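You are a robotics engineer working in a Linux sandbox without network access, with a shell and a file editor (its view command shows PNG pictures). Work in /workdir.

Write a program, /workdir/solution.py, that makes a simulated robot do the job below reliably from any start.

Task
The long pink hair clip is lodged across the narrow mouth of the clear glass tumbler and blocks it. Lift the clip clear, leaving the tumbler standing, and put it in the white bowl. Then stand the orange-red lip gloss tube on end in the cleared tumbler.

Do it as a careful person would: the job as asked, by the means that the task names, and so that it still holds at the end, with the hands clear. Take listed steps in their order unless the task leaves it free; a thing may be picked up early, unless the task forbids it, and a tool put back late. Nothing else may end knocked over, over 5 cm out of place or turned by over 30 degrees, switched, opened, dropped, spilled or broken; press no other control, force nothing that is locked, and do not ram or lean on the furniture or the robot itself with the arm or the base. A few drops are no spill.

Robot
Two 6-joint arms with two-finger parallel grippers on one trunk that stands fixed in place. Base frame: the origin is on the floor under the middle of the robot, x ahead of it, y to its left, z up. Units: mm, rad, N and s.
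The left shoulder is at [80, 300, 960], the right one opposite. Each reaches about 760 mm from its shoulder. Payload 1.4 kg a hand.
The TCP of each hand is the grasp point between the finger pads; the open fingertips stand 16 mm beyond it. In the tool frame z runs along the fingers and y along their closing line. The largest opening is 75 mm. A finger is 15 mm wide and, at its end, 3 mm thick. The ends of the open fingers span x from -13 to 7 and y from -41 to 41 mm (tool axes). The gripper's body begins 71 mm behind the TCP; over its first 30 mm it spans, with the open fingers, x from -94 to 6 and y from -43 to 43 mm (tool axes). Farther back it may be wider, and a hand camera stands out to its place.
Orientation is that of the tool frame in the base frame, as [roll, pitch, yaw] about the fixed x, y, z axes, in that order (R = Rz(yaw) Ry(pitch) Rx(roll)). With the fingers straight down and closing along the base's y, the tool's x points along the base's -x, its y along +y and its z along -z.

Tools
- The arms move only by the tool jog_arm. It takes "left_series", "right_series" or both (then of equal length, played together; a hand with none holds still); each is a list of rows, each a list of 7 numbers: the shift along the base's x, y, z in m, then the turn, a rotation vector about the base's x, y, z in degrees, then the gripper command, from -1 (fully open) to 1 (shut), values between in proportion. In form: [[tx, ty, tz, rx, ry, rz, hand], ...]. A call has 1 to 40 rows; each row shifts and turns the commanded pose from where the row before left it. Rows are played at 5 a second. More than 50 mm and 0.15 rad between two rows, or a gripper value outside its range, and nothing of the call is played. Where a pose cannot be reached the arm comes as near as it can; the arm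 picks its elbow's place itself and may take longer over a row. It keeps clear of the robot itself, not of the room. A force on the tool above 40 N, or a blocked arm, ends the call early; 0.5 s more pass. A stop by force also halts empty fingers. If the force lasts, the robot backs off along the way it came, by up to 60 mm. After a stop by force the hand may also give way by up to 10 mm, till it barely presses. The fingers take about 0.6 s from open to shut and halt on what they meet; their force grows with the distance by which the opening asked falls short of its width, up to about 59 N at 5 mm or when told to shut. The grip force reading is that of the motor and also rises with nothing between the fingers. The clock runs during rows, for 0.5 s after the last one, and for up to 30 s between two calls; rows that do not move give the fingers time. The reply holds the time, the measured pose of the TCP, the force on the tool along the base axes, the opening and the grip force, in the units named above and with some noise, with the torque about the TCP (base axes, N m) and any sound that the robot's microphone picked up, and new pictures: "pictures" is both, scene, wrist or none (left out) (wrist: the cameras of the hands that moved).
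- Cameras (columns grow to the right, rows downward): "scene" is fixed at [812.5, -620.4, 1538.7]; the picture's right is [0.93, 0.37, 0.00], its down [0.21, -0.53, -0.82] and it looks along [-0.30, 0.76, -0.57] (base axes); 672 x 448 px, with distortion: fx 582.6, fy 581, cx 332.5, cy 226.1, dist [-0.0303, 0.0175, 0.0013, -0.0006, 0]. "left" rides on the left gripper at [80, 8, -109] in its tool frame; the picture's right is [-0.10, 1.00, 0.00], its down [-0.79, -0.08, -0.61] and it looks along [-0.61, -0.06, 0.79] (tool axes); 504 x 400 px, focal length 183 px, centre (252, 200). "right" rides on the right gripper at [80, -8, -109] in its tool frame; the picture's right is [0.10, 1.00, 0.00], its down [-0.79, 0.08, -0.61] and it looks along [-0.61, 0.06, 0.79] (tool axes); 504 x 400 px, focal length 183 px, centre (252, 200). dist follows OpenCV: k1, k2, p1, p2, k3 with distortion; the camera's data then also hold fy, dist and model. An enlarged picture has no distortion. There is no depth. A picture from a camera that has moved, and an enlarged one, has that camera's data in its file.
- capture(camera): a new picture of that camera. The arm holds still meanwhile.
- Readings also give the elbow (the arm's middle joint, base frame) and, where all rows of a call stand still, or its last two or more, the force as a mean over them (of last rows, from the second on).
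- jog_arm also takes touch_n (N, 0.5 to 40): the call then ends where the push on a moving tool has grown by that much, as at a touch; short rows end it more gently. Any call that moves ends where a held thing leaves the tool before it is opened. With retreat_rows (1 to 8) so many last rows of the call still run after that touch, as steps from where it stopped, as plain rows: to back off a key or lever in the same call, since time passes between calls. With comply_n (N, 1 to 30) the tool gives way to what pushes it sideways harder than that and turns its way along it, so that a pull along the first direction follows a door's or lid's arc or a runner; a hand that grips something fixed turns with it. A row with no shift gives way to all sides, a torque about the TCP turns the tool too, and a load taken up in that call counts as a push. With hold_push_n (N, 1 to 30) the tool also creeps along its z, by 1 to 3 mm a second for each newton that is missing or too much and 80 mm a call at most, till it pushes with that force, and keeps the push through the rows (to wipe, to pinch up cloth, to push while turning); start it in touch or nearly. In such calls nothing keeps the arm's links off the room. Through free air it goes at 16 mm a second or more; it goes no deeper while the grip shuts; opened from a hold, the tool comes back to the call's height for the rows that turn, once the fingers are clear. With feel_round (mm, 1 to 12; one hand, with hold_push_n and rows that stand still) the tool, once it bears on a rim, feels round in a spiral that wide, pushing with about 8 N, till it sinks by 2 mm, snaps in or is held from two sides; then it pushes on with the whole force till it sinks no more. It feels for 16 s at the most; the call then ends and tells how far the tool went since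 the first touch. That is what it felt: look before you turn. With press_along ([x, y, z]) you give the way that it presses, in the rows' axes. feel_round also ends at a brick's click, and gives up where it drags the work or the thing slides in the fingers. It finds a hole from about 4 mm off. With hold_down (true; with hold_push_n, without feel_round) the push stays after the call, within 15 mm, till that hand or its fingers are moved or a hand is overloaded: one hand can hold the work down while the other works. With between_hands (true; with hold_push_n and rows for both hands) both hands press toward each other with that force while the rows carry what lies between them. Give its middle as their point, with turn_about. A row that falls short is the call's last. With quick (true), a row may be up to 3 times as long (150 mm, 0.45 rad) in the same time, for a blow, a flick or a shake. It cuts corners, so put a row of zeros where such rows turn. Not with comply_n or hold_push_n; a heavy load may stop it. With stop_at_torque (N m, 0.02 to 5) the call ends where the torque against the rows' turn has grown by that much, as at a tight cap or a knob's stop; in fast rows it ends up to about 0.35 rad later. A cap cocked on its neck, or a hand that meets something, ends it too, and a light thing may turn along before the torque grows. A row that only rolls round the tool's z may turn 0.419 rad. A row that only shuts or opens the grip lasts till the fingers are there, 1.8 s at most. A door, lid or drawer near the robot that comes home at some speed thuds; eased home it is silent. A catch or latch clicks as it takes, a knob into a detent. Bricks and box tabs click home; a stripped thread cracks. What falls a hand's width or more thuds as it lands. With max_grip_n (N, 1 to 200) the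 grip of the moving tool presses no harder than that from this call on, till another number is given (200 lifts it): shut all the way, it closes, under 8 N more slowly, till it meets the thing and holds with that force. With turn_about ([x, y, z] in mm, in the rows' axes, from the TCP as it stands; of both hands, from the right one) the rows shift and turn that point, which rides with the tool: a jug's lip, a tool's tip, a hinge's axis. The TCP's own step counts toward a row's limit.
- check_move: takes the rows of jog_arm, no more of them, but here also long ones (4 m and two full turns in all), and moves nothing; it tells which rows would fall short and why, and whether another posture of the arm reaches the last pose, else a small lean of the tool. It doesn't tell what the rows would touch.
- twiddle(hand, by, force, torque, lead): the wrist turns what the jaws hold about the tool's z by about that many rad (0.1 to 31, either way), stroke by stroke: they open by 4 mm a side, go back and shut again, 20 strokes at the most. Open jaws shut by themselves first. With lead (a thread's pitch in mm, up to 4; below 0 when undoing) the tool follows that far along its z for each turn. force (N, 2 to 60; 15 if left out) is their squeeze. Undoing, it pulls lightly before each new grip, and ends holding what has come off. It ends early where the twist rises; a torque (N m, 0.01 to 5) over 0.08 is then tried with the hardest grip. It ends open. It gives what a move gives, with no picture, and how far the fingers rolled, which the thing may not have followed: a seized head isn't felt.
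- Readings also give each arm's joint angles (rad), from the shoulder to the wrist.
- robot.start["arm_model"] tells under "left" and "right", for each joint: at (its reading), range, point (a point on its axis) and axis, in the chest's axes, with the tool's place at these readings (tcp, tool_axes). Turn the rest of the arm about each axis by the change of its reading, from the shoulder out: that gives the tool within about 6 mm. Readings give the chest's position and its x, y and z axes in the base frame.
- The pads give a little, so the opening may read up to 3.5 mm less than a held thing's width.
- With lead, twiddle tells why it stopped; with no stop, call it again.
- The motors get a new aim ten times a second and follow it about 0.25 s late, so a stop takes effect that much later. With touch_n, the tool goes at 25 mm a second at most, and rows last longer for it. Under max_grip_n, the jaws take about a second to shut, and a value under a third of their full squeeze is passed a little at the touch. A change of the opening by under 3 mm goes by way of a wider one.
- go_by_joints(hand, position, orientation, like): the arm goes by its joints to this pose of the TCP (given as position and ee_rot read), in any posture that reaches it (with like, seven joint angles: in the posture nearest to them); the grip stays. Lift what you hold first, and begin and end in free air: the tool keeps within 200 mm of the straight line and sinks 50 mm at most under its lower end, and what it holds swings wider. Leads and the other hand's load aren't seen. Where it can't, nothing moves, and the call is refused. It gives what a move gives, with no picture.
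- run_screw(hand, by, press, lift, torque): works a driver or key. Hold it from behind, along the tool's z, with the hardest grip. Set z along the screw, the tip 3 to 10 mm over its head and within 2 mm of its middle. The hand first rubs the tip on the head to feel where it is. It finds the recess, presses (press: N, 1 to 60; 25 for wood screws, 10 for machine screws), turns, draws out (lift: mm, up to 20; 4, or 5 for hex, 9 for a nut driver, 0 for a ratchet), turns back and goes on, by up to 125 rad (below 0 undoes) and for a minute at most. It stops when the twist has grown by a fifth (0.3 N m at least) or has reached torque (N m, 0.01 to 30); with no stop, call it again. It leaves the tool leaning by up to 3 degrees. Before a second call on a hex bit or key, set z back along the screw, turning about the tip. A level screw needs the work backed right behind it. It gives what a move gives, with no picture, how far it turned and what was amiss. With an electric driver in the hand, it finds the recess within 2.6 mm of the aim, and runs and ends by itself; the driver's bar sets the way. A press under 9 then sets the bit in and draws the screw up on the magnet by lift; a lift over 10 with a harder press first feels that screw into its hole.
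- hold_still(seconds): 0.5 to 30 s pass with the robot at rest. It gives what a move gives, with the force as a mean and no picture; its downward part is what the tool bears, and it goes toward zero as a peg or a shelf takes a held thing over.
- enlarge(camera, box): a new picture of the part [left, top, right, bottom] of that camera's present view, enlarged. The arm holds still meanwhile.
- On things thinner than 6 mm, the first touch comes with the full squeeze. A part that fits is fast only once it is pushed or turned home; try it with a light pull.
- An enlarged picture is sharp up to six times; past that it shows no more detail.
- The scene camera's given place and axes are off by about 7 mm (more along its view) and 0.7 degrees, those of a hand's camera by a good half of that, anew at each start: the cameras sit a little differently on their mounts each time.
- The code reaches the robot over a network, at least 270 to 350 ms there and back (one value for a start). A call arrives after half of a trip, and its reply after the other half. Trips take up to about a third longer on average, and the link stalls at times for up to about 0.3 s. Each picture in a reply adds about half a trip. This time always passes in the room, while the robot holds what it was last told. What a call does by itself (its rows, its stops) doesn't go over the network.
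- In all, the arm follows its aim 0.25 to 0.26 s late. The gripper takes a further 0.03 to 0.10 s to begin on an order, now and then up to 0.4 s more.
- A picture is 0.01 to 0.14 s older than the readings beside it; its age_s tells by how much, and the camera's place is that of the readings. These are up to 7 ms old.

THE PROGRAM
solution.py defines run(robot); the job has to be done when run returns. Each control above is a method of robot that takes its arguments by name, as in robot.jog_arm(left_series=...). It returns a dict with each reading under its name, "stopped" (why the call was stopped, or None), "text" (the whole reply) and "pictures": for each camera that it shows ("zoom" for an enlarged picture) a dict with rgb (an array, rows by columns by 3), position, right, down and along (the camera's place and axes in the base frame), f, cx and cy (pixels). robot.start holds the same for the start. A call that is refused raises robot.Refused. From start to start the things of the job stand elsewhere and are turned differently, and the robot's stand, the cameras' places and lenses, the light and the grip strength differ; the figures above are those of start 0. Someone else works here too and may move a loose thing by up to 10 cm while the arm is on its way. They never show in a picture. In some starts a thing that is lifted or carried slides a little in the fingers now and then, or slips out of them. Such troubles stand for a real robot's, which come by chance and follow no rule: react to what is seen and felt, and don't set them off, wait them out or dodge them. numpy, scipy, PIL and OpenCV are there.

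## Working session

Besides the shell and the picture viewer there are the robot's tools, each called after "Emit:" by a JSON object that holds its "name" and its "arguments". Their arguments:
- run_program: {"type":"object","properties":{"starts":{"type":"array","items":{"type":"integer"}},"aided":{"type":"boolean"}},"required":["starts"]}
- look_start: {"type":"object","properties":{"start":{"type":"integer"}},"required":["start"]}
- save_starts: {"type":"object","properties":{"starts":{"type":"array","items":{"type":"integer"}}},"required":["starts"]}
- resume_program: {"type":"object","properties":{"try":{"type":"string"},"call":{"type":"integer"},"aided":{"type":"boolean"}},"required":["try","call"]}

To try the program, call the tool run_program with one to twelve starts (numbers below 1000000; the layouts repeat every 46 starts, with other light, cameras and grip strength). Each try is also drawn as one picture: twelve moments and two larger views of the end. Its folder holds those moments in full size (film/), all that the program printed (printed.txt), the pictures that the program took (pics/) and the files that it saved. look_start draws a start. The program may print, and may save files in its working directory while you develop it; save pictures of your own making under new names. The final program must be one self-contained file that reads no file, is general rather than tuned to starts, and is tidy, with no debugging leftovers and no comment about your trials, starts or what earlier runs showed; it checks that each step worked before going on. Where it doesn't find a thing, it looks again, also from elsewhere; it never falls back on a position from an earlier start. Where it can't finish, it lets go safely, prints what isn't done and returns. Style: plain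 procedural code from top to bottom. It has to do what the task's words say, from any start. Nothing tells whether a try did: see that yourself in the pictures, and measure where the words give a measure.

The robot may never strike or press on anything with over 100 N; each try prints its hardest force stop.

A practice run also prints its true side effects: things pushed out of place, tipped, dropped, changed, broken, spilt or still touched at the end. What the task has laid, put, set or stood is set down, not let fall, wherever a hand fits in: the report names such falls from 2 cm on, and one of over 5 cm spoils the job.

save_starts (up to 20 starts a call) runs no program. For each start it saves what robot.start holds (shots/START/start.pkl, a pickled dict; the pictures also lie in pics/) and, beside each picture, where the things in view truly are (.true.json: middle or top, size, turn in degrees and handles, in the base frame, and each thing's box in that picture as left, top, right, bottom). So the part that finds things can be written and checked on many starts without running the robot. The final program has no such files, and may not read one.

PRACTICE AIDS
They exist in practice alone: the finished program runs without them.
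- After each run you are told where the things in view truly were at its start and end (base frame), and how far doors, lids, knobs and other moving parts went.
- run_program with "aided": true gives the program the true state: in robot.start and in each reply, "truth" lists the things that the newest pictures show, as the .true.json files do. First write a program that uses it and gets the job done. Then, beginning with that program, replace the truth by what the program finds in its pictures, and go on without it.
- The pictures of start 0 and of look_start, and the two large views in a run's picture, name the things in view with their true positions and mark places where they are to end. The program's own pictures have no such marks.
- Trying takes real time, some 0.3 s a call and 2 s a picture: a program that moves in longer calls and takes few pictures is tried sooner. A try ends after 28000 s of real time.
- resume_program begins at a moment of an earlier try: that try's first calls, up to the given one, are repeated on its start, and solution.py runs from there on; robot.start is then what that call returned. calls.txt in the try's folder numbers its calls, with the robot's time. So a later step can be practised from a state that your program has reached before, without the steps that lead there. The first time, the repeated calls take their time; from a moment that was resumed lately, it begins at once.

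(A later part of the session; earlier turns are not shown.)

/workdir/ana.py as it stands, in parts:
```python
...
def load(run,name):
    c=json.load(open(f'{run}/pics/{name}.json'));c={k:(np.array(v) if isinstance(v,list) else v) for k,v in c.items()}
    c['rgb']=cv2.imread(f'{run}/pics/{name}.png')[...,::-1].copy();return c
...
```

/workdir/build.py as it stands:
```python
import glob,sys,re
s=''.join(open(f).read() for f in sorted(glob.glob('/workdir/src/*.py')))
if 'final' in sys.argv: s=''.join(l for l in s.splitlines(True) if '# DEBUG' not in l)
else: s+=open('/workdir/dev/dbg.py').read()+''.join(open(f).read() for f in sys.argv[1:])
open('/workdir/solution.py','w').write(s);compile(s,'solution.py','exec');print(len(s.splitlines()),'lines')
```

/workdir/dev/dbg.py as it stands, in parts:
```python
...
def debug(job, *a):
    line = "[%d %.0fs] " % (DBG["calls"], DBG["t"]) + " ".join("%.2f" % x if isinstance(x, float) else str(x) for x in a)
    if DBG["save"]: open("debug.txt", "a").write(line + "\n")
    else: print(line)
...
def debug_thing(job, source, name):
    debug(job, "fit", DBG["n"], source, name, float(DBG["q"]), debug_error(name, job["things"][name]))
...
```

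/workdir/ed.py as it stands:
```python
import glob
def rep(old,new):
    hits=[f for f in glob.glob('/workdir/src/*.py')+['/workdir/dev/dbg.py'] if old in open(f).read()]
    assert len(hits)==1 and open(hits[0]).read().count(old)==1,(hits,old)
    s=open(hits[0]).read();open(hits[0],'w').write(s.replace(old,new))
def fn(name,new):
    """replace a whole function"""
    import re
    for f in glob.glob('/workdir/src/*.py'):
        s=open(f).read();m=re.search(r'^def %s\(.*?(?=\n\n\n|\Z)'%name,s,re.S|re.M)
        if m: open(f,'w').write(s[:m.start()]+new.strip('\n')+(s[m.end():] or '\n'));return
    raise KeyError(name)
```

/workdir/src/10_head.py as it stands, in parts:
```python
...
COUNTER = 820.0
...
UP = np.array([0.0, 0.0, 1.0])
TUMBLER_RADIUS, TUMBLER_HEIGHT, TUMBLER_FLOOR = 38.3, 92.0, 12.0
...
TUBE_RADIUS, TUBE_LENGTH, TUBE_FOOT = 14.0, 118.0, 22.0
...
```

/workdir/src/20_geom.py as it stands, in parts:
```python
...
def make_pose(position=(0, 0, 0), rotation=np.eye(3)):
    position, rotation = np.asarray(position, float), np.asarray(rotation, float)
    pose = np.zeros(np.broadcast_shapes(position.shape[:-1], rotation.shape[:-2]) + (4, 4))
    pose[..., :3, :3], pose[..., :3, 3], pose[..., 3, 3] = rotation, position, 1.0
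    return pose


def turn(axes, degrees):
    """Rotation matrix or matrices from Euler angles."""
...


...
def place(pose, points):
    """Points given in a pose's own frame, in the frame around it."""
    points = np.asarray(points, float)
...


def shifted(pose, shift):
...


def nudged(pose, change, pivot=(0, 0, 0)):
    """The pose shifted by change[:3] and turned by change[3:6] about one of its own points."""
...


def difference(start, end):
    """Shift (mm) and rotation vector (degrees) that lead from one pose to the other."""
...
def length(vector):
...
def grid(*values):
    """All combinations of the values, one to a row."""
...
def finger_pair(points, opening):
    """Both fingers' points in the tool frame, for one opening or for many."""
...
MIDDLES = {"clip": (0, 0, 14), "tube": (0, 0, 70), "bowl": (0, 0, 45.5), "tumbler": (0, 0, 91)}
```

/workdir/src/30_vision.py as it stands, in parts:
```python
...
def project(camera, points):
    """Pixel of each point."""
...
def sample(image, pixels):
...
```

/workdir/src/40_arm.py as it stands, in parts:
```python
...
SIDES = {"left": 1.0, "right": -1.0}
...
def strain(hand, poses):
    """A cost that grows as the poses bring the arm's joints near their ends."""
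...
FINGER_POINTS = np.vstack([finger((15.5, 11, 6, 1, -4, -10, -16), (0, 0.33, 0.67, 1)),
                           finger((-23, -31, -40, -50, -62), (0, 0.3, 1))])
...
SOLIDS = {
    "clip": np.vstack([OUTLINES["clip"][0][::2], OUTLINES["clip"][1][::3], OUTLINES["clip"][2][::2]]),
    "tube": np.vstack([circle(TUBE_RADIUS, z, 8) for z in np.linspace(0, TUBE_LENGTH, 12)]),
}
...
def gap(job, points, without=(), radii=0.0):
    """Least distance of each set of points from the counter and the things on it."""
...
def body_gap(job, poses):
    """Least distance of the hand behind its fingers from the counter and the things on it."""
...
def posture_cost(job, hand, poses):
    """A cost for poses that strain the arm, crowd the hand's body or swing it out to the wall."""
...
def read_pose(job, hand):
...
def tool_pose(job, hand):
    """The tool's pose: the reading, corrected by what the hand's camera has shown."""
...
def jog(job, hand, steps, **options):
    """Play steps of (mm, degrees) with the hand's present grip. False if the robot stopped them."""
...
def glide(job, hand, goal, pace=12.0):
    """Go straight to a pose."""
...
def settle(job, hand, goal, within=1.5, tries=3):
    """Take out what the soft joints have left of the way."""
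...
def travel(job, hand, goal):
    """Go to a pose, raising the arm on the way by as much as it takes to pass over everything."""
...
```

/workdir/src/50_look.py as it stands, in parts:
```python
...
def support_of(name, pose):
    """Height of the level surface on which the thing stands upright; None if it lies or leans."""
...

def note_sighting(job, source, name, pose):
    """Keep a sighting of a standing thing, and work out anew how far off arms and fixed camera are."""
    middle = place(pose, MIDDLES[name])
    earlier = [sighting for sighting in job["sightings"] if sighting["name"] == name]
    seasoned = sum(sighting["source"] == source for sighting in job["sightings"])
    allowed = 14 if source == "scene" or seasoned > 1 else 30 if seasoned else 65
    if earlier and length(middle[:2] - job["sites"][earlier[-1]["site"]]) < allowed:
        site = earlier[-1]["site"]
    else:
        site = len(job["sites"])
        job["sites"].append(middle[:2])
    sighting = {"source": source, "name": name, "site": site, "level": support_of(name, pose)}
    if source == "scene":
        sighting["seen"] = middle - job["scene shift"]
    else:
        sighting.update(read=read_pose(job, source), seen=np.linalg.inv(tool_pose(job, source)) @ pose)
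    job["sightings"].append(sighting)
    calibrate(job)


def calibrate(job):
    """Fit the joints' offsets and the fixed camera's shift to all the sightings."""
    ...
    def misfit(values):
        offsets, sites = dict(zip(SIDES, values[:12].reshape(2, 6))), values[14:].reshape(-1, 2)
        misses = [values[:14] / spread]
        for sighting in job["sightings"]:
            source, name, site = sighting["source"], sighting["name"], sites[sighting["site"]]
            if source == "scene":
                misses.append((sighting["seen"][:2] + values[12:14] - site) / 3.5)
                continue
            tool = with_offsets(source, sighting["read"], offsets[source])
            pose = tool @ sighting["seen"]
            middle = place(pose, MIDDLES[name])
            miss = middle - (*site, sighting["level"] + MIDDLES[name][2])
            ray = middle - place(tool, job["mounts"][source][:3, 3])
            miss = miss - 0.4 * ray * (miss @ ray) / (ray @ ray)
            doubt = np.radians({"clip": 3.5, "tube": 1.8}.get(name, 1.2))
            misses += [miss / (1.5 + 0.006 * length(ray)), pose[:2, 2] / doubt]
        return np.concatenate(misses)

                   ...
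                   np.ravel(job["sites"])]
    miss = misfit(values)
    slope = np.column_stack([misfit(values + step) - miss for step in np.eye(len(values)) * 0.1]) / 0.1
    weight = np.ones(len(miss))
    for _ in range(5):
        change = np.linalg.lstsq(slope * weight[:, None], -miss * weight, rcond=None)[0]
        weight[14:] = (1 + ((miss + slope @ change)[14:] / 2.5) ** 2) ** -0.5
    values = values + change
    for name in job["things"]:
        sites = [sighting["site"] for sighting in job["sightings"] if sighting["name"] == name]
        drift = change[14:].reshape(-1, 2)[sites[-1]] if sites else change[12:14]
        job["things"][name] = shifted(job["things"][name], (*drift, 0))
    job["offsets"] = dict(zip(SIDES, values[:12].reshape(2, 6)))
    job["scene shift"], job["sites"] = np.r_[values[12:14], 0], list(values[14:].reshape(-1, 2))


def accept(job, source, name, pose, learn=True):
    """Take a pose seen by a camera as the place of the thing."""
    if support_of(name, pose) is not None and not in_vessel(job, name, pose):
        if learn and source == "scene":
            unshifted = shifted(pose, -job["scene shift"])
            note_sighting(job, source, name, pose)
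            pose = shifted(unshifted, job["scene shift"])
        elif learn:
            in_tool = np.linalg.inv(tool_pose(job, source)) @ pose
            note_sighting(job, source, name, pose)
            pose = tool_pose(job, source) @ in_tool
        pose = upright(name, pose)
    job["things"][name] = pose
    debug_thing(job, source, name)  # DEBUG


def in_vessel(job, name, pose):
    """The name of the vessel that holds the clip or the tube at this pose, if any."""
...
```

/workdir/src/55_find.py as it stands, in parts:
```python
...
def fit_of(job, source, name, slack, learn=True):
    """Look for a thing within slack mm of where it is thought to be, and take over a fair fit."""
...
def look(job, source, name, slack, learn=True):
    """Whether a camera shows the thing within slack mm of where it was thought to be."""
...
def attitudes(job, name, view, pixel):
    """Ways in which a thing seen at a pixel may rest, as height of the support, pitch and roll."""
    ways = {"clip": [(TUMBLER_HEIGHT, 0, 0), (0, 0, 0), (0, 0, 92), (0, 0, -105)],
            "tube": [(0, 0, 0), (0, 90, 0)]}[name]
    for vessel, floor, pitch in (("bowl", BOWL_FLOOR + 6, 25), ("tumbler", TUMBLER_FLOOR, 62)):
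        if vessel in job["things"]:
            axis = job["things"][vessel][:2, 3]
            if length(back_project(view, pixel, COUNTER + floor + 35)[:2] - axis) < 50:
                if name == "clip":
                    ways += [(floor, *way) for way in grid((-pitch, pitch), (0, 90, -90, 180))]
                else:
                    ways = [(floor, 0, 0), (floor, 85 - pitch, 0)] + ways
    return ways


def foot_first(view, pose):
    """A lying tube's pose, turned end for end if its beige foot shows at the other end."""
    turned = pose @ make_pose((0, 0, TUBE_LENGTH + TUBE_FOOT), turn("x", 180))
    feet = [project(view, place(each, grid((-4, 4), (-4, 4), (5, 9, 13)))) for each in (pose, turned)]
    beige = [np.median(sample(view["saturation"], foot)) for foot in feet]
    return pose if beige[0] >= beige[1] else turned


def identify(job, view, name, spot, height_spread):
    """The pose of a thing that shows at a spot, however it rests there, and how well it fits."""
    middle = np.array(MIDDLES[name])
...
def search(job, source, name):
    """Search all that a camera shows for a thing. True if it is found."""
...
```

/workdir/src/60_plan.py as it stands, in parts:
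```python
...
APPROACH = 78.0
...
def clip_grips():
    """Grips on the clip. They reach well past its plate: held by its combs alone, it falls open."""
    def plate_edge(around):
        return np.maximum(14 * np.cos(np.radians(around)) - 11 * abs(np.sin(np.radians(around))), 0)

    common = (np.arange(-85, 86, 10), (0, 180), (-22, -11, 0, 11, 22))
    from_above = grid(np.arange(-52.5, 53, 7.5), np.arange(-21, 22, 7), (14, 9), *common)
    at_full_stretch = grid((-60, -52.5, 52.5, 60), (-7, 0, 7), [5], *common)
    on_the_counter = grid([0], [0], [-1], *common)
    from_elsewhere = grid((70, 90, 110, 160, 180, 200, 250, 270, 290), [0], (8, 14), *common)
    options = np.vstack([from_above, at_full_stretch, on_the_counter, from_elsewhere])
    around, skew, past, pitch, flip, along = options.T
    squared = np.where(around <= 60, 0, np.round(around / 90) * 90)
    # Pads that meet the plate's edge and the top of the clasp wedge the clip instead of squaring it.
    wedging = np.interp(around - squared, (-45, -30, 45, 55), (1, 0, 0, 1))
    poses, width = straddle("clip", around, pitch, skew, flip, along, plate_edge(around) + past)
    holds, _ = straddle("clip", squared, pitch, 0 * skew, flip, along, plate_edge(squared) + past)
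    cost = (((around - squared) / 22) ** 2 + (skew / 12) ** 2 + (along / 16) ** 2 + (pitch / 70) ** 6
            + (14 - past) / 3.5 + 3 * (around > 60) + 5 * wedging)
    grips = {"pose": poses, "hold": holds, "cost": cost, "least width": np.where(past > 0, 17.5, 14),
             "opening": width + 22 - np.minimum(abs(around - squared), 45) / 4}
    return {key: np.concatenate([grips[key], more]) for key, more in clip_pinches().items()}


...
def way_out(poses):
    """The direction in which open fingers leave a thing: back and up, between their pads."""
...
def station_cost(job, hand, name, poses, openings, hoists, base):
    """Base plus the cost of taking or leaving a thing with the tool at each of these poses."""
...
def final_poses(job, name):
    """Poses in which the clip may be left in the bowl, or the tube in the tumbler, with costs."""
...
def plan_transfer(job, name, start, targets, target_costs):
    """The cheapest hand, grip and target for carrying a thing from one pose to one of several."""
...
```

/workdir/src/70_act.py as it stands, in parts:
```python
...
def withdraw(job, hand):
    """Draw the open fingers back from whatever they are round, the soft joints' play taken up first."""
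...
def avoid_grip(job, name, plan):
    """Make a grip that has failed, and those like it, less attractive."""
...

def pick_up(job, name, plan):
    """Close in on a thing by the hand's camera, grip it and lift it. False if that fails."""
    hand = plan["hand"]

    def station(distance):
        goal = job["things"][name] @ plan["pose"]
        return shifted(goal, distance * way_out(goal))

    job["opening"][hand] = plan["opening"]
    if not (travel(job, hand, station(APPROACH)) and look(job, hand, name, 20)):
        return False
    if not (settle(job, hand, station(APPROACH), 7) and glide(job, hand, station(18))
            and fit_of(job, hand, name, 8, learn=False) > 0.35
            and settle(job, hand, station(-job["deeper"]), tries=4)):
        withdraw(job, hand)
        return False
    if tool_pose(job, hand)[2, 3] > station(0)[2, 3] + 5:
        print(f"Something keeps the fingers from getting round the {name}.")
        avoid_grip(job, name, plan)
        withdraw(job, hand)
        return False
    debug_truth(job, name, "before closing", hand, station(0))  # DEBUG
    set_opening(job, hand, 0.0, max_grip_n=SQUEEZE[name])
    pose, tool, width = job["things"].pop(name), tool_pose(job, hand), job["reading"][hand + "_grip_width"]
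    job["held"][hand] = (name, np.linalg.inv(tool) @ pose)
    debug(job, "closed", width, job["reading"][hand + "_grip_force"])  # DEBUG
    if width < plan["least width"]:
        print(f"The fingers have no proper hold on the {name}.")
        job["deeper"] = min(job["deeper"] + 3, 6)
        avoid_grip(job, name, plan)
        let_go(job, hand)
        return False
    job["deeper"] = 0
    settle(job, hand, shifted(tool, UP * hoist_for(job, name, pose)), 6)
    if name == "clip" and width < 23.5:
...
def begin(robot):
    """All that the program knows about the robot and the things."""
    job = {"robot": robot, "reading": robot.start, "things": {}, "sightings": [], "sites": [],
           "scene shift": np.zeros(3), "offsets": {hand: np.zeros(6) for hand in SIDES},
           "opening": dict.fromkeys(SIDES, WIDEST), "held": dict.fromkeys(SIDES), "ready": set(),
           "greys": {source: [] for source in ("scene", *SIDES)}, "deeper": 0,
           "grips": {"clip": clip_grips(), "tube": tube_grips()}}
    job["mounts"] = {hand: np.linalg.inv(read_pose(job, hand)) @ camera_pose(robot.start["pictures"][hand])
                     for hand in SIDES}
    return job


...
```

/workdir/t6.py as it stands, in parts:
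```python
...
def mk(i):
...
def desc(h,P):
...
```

View /workdir/v/a.png

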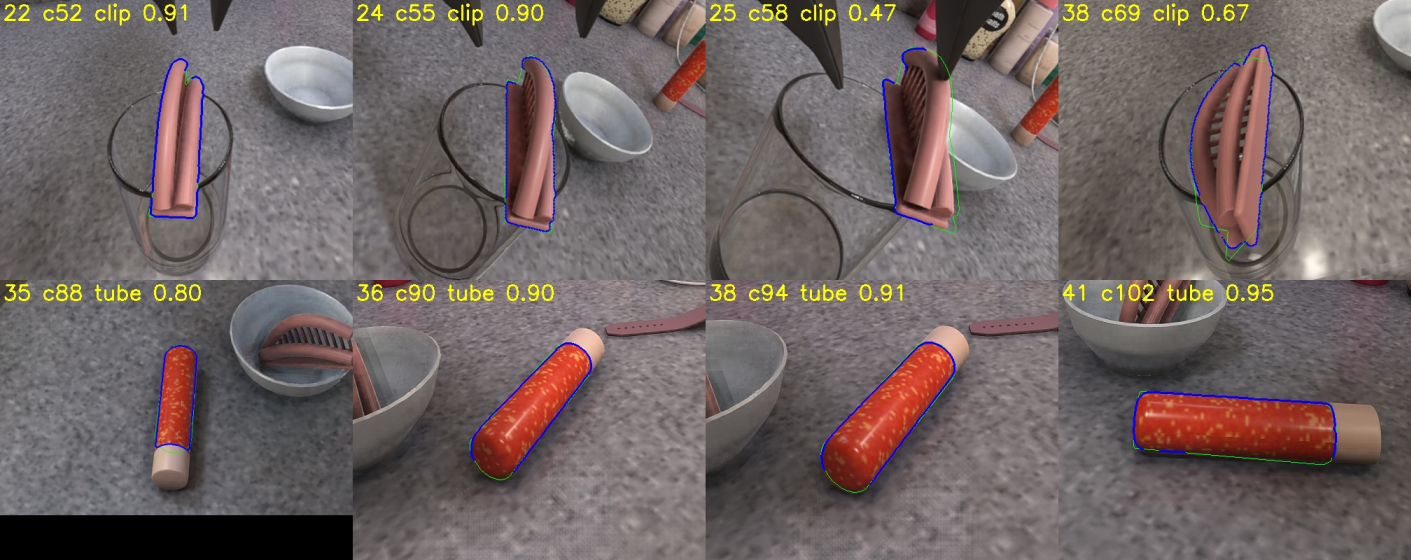

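```bash
cd /workdir && cat > t8.py <<'EOF'
import pickle,glob,numpy as np,re,sys
np.set_printoptions(suppress=True,precision=0,linewidth=200)
# lag of the moves just before each closing
for d in sorted(glob.glob('runs/%s_start*'%sys.argv[1])):
    L=pickle.load(open(d+'/log.pkl','rb'))
    for i,(n,name,k,r) in enumerate(L):
        if 'max_grip_n' in k:
            h='left' if 'left_series' in k else 'right'
            out=[];j=i-1;looks=0
            while looks<3:
                if L[j][1]=='jog_arm':
                    cmd=np.sum(L[j][2][h+'_series'],0)[:3]*1000
                    mv=np.subtract(L[j][3][h+'_position'],next(x[3][h+'_position'] for x in L[j-1::-1] if h+'_position' in x[3]))
                    out.append('%.0f:%s'%(np.linalg.norm(cmd),(cmd-mv).round().astype(int)))
                else: looks+=1;out.append('|')
                j-=1
            print(d[-3:],' '.join(out[::-1]))
EOF
python3 t8.py 012
```

```text
t57 | 16:[-2 -1  1] 59:[ 0  2 -1] | 19:[-1  0 -2] 2:[0 0 0] |
t57 | 8:[-1  0 -1] 60:[-1 -1  0] | 17:[ 0 -1  2] 2:[-1 -2  1] 2:[0 0 0] |
t57 | 60:[0 1 3] | 15:[-1  1 -2] 2:[-1  0  1] 2:[0 0 4] 4:[1 0 5] |
t60 | 9:[ 0 -2 11] 11:[0 2 1] 59:[ 0 -1 -2] | 22:[ 0  0 -1] 2:[ 0  0 -1] |
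t60 | 57:[ 0  2 -6] | 23:[-1  0  0] |
t63 | 63:[  0   0 -11] | 31:[0 2 1] 2:[0 1 1] 2:[0 0 1] |
t63 | 60:[3 1 4] | 16:[-1  1  0] |
t64 | 9:[ 2  0 -1] 62:[ 0  4 -5] | 24:[ 2 -2  5] 5:[-1 -1  3] 3:[-1  0  3] 3:[0 0 4] |
t64 | 9:[0 0 7] 54:[ 1  0 -2] | 20:[-2  1 -2] 3:[-2  1  0] 2:[ 1 -1  8] 8:[ 1 -1  8] |
t65 | 62:[ -1   2 -13] | 31:[ 1 -1  1] |
t65 | 58:[ 1  3 -1] | 21:[0 0 1] |
t66 | 65:[-1  3  1] | 17:[-1 -1 -4] 5:[0 0 0] |
t66 | 63:[3 1 5] | 15:[-3  2 -1] 3:[0 0 7] 7:[1 0 8] 8:[ 1 -1  5] |
t67 | 8:[ 1 -2 -2] 63:[-3  0 -3] | 21:[ 1 -2  0] 2:[2 1 3] 3:[0 1 1] |
t67 | 10:[1 1 2] 58:[0 0 4] | 14:[ 0 -2  1] 2:[-2  0 -2] 3:[-1  0 -1] 2:[0 0 4] |
t68 | 60:[ 0 -1 10] | 9:[ 0 -2  0] 3:[ 0 -2  1] 2:[1 1 1] |
t68 | 8:[0 2 1] 60:[3 0 5] | 17:[ 0  1 -3] 3:[-2  0 -2] 3:[0 1 2] 2:[0 0 3] |
t69 | 57:[ 0 -1 -7] | 25:[-1 -1 -1] 2:[ 0 -1  4] 4:[1 0 4] 4:[0 0 1] |
t69 | 65:[ 2 -1  7] | 13:[-1  1 -4] 4:[-1  2 -3] 4:[0 1 2] 3:[0 0 3] |
t71 | 8:[-1  0  6] 54:[ 1  4 -6] | 25:[-1 -1 -7] 7:[ 0 -1  0] |
t71 | 63:[2 3 3] | 17:[-2  0 -2] 2:[ 0 -1 10] 10:[ 1  1 10] 10:[1 0 9] |
t72 | 8:[1 0 3] 58:[  5   1 -13] | 35:[1 0 4] 5:[-4  0 -3] 5:[-2  0  1] 2:[0 0 5] |
t72 | 8:[1 2 3] 58:[ 0  3 -1] | 19:[-3 -1  0] 3:[ 1 -2 12] 12:[ 1 -1 11] 11:[ 0 -1  5] |
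t74 | 8:[ 1  0 -5] 65:[-2  0 -2] | 19:[-1 -1  1] 2:[-1 -1  1] |
t74 | 61:[1 2 5] | 14:[-1  1 -2] 3:[-2 -1 -4] 5:[ 0 -2  1] 2:[-1  0  2] |
```

```bash
cd /workdir && cat > /tmp/e.py <<'EOF'
from ed import *
rep('''    job["opening"][hand] = plan["opening"]
    if not (travel(job, hand, station(APPROACH)) and look(job, hand, name, 20)):
        return False
    if not (settle(job, hand, station(APPROACH), 7) and glide(job, hand, station(18))
            and fit_of(job, hand, name, 8, learn=False) > 0.35
            and settle(job, hand, station(-job["deeper"]), tries=4)):
        withdraw(job, hand)
        return False
    if tool_pose(job, hand)[2, 3] > station(0)[2, 3] + 5:
        print(f"Something keeps the fingers from getting round the {name}.")
        avoid_grip(job, name, plan)
        withdraw(job, hand)
        return False
''','''    job["opening"][hand] = plan["opening"]
    if not (travel(job, hand, station(APPROACH)) and look(job, hand, name, 20)
            and settle(job, hand, station(APPROACH), 7)):
        return False
    if not (close_in(job, hand, [station(distance) for distance in (57, 45, 32, 18)])
            and fit_of(job, hand, name, 8, learn=False) > 0.35
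            and close_in(job, hand, [station(-job["deeper"])] * 4)
            and tool_pose(job, hand)[2, 3] < station(0)[2, 3] + 5):
        print(f"The fingers did not get round the {name}.")
        avoid_grip(job, name, plan)
        withdraw(job, hand)
        return False
''')
rep('''def pick_up(job, name, plan):
''','''def close_in(job, hand, goals):
    """Go through poses that lie close together, making up for the joints' lag at each.

    False if something holds the hand up; the push is then taken off again.
    """
    behind = np.zeros(6)
    for goal in goals:
        if not settle(job, hand, goal, tries=1):
            return False
        behind += np.concatenate(difference(goal, tool_pose(job, hand)))
        debug(job, "  in", difference(goal, tool_pose(job, hand))[0] @ goal[:3, :3])  # DEBUG
        if behind[:3] @ way_out(goal) > 27:
            pieces = int(length(behind) / 8) + 1
            jog(job, hand, [behind / pieces] * pieces)
            return False
    return True


def pick_up(job, name, plan):
''')
rep('''    ways = {"clip": [(TUMBLER_HEIGHT, 0, 0), (0, 0, 0), (0, 0, 92), (0, 0, -105)],
''','''    ways = {"clip": [(floor, 0, roll) for roll in (0, 92, -105) for floor in (TUMBLER_HEIGHT, 0)],
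''')
fn('foot_first','''
def foot_first(view, pose):
    """A lying tube's pose, turned end for end if its beige foot shows at the other end."""
    def beige_share(each):
        saturation = sample(view["saturation"], project(view, place(each, foot)))
        return ((saturation > 0.12) & (saturation < 0.48)).mean()

    foot = grid((-6, 0, 6), (-6, 0, 6), (2, 6, 10, 14))
    return max(pose, pose @ make_pose((0, 0, TUBE_LENGTH + TUBE_FOOT), turn("x", 180)), key=beige_share)
''')
EOF
python3 /tmp/e.py && python3 build.py && cat t1.py | head -30; ls runs/014_start18/pics | head -5; cat > t9.py <<'EOF'
from t6 import *
import pickle
def last(run,name):
    M=pickle.load(open('runs/%s/matches.pkl'%run,'rb'));return [m for m in M if m['name']==name][-1]['out'][0]
for i,name in ((17,'clip'),(18,'tube')):
    job=mk(i);st=last('014_start%d'%i,name)
    if name=='tube':
        del job['things']['clip'];st=st@make_pose((0,0,140),turn('x',180))
    job['things'][name]=st;g=G[name]
    print(st.round(2),place(st,SOLIDS[name])[:,2].min())
    for h in SIDES:
        c=station_cost(job,h,name,st@g['pose'],g['opening'],35,g['cost']);k=c.argmin()
        print(h,np.isfinite(c).sum(),c.min(),g['pose'][k][:3,3].round(),desc(h,st@g['pose'][k]))
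    print(plan_transfer(job,name,st,*final_poses(job,name))['cost'])
EOF
python3 t9.py
```

```text
1693 lines
from ana import *
from vlib import *
import time
NM={'clip':'banana hair clip','tube':'lip gloss tube','bowl':'mixing dish','tumbler':'tumbler'}
def tp(T,name):
    t=T[NM[name]];return make_pose([*t['centre'][:2],t['foot_top_z'][0]],turn('z',t['yaw']))
if __name__=='__main__':
  for s in (6,3,17,35):
    L,P=pics(f'runs/005_start{s}');T={t['name']:t for t in L[0][2]['truth']}
    for n,cam,c in P:
        names={1:['clip','tumbler'],2:['bowl'],3:['tube'],7:['tube'],11:['tube'],13:['bowl'],16:['clip'],18:['clip'],20:['clip','tumbler'],22:['clip']}.get(n,[])
        for name in names:
            t0=time.time();v=make_view(c);g=tp(T,name)
            pose,q=match(v,name,[g],25,(20,20,.1,.3,.3,20) if cam=='scene' else (15,15,10,4,4,10))
            d,w=difference(g,pose);print(s,n,cam,name,'q %.2f'%q,place(pose,MIDDLES[name])-place(g,MIDDLES[name]),w,'%.1fs'%(time.time()-t0))
  mont('v/a.png',DBG['ims'][:36],9,0.44)
000_left.json
000_left.png
000_right.json
000_right.png
000_scene.json
[47080, 27000] 0.9329884052276611
[[  0.01  -0.63   0.78 542.38]
 [ -0.01   0.78   0.63  56.5 ]
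 [ -1.    -0.01  -0.   832.57]
 [  0.     0.     0.     1.  ]] 821.2813406810616
left 0 inf [  1. -18.   1.] tilt  99 side  34 bend  78
right 0 inf [  1. -18.   1.] tilt  99 side  34 bend   0
inf
[[  0.89   0.07  -0.45 687.02]
 [  0.45   0.01   0.89 -96.48]
 [  0.07  -1.    -0.02 831.53]
 [  0.     0.     0.     1.  ]] 814.7595586801532
left 0 inf [-0. -7. 66.] tilt  61 side  -4 bend  46
right 0 inf [-0. -7. 66.] tilt  61 side  -4 bend   0
inf
```

```bash
cd /workdir && cat >> t9.py <<'EOF'
    h='left';P=st@g['pose'];pts=place(P,finger_pair(FINGER_POINTS,g['opening']));low=pts[...,2].min(-1)-COUNTER
    s=strain(h,P);b=body_gap(job,P);ok=(low>0)
    print('low',ok.sum(),'body',(ok&(b>6)).sum(),'strain',(ok&(b>6)&np.isfinite(s)).sum())
    ok&=(b>6)&np.isfinite(s)
    print('raised',np.isfinite(strain(h,shifted(P[ok],UP*35))).sum(),'back',np.isfinite(posture_cost(job,h,shifted(P[ok],78*way_out(P[ok])))).sum(),'gap',(gap(job,pts[ok],(name,'counter'))>-1).sum())
    print('b only',((b>6)&np.isfinite(s)).sum(), low[(b>6)&np.isfinite(s)].max(initial=-99), 'body of strain-ok',b[(low>0)&np.isfinite(s)].max(initial=-99))
EOF
python3 t9.py | grep -E "low|raised|only"
```

```text
low 150 body 43 strain 0
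raised 0 back 0 gap 0
b only 82 -4.050418629783394 body of strain-ok 3.3046740094134854
low 415 body 345 strain 2
raised 1 back 2 gap 1
b only 223 3.6221291830996734 body of strain-ok 9.064087433440704
```

```bash
cd /workdir && ls runs | sed 's/_start.*//' | uniq -c | tr '\n' ' '; echo; grep -l -E "slipped out|left the tool" runs/*/printed.txt | grep -v -E "013|014" | tr '\n' ' '; echo; grep -h -E "held" runs/01[012]*/debug.txt | awk '{print}' | python3 -c "
import sys,re,numpy as np
n=0
for l in sys.stdin:
    m=re.search(r'moved \[([^]]*)\]',l);v=np.array(m.group(1).split(),float);n+=1
    if np.linalg.norm(v)>8: print(l[:100].strip())
print(n)"
```

```text
      2 003       1 004       4 005       1 006       1 007       5 008       8 009       7 010       6 011      12 012       8 013       8 014 
runs/008_start32/printed.txt runs/010_start13/printed.txt runs/011_start27/printed.txt runs/012_start57/printed.txt 
[34 51s] held 18 0.44 w 20.80 moved [15.5 -0.6 10.8] [-1.7 34.4 -1.6] at [583.   0. 895.] lean 47.4
[38 56s] held 22 0.67 w 20.80 moved [17.6 -0.   8.1] [ 1.1 82.6 -0.2] at [579.  -6. 918.] lean 114.3
[43 64s] held 27 0.48 w 20.80 moved [-15.1   0.9   1.3] [ 0.5  2.6 -1.7] at [581. -26. 952.] lean 91
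[32 56s] held 14 0.94 w 21.20 moved [12.6 -0.  21. ] [ 1.  -3.   1.5] at [544. 287. 952.] lean 3.0 e
[35 60s] held 22 0.83 w 20.90 moved [-0.7 -0.1  9.8] [-0.7  6.2 -0.5] at [661. 232. 984.] lean 19.0
[43 66s] held 20 0.42 w 21.20 moved [ 16.4  -0.9 -22.8] [ 0.1 10.3 -1.2] at [766. 242. 963.] lean 17
[66 102s] held 32 0.42 w 20.70 moved [-7.8 -0.   2.4] [ 1.  -7.4  3.2] at [573. 142. 994.] lean 7.5
[36 54s] held 22 0.74 w 21.00 moved [16.1  1.4 18.7] [  1.4 -54.9  -0.7] at [589. 149. 919.] lean 76
[35 50s] held 22 0.54 w 20.80 moved [20.9  0.  -4. ] [-0.8 -1.5 -1.2] at [725. 200. 946.] lean 25.7
[93 141s] held 44 0.96 w 25.20 moved [14.9 -0.   3.5] [0. 0. 0.] at [508. 204. 985.] lean 1.1 err [
[29 42s] held 15 0.76 w 20.90 moved [11.3 -0.2  9. ] [  0.7 -36.2  -1.2] at [622. 334. 943.] lean 36
[73 104s] held 33 0.85 w 25.90 moved [12.9 -0.7  4.5] [0. 0. 0.] at [687. -76. 870.] lean 0.6 err [-
[38 55s] held 25 0.57 w 20.70 moved [ 8.3  0.5 20.1] [-0.9 -8.3  0.4] at [684.  49. 942.] lean 39.9
175
```

```bash
cd /workdir && cat > /tmp/e.py <<'EOF'
from ed import *
fn('upright','''
def at_rest(name, pose):
    """The pose stood straight or laid flat about its middle, and the height where that middle must be.

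    None and None if the thing neither stands nor lies on the counter.
    """
    middle, level = place(pose, MIDDLES[name]), support_of(name, pose)
    if level is not None:
        heading = np.degrees(np.arctan2(-pose[0, 1], pose[1, 1]))
        return make_pose(middle - MIDDLES[name], turn("z", heading)), level + MIDDLES[name][2]
    if name in SOLIDS:
        axis = pose[:3, 1 if name == "clip" else 2]
        flat = nudged(pose, np.r_[0, 0, 0, np.degrees(axis[2]) * np.cross(UP, axis)], MIDDLES[name])
        rise = place(flat, SOLIDS[name])[:, 2].min() - COUNTER
        if abs(axis[2]) < 0.25 and abs(rise) < 20:
            return flat, middle[2] - rise
    return None, None
''')
fn('note_sighting','''
def note_sighting(job, source, name, pose):
    """Keep a sighting of a thing at rest, and work out anew how far off arms and fixed camera are."""
    middle, (rest, height) = place(pose, MIDDLES[name]), at_rest(name, pose)
    seasoned = sum(sighting["source"] == source for sighting in job["sightings"])
    allowed = 14 if source == "scene" or seasoned > 1 else 30 if seasoned else 65
    if name not in job["site of"] or length(middle[:2] - job["sites"][job["site of"][name]]) > allowed:
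        job["site of"][name] = len(job["sites"])
        job["sites"].append(middle[:2])
    sighting = {"source": source, "name": name, "site": job["site of"][name], "height": height,
                "up": rest[2, :3]}
    if source == "scene":
        sighting["seen"] = middle - job["scene shift"]
    else:
        sighting.update(read=read_pose(job, source), seen=np.linalg.inv(tool_pose(job, source)) @ pose)
    job["sightings"].append(sighting)
    calibrate(job)
''')
rep('''(*site, sighting["level"] + MIDDLES[name][2])''','''(*site, sighting["height"])''')
rep('''pose[:2, 2] / doubt]''','''pose[:2, :3] @ sighting["up"] / doubt]''')
rep('''    for name in job["things"]:
        sites = [sighting["site"] for sighting in job["sightings"] if sighting["name"] == name]
        drift = change[14:].reshape(-1, 2)[sites[-1]] if sites else change[12:14]
        job["things"][name] = shifted(job["things"][name], (*drift, 0))
''','''    for name in job["things"]:
        drift = change[12:].reshape(-1, 2)[job["site of"].get(name, -1) + 1]
        job["things"][name] = shifted(job["things"][name], (*drift, 0))
''')
fn('accept','''
def accept(job, source, name, pose, learn=True):
    """Take a pose seen by a camera as the place of the thing."""
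    def frame():
        return make_pose(job["scene shift"]) if source == "scene" else tool_pose(job, source)

    rest = at_rest(name, pose)[0]
    if rest is not None and not in_vessel(job, name, pose):
        middle = place(np.linalg.inv(frame()) @ pose, MIDDLES[name])
        if learn:
            note_sighting(job, source, name, pose)
        pose = shifted(rest, place(frame(), middle) - place(rest, MIDDLES[name]))
    job["things"][name] = pose
    debug_thing(job, source, name)  # DEBUG
''')
rep('''    job["held"][hand] = (name, np.linalg.inv(tool) @ pose)
    debug''','''    job["held"][hand] = (name, np.linalg.inv(tool) @ pose)
    job["site of"].pop(name, None)
    debug''')
rep('''"sightings": [], "sites": [],
''','''"sightings": [], "sites": [], "site of": {},
''')
rep('''    from_elsewhere = grid((70, 90, 110, 160, 180, 200, 250, 270, 290), [0], (8, 14), *common)
    options = np.vstack([from_above, at_full_stretch, on_the_counter, from_elsewhere])
''','''    from_a_side = grid(np.add.outer((90, 270), np.arange(-20, 21, 10)).ravel(), np.arange(-24, 25, 12),
                       (3, 9), *common)
    from_below = grid((160, 180, 200), [0], (8, 14), *common)
    options = np.vstack([from_above, at_full_stretch, on_the_counter, from_a_side, from_below])
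''')
EOF
python3 /tmp/e.py && python3 build.py && sed -i 's/job\[.things.\]\[name\]=st;g=G\[name\]/st=at_rest(name,st)[0];st=shifted(st,UP*(COUNTER-place(st,SOLIDS[name])[:,2].min()));job["things"][name]=st;g=G[name]/' t9.py && python3 t9.py | grep -v '\[\[\|^ \['; grep -n "upright(" src/*.py
```

```text
1704 lines
[62920, 27000] 1.7133948802947998
left 135 5.582244145837309 [-8.  0. 15.] tilt  35 side  -0 bend  63
right 10 12.038156690356365 [-12.  -1.  10.] tilt  50 side   9 bend  25
8.202752453823136
low 2634 body 1093 strain 156
raised 142 back 135 gap 156
b only 460 7.889143114818353 body of strain-ok 61.310971491797474
left 5 6.243389486434553 [ -2. -11.  84.] tilt  51 side  14 bend  29
right 0 inf [-0. -7. 66.] tilt  60 side  -4 bend   0
inf
low 1240 body 1038 strain 8
raised 5 back 8 gap 8
b only 285 8.048946527773978 body of strain-ok 28.155244545973915
```

```bash
cd /workdir && python3 build.py dev/drop.py
```

```text
1730 lines
```

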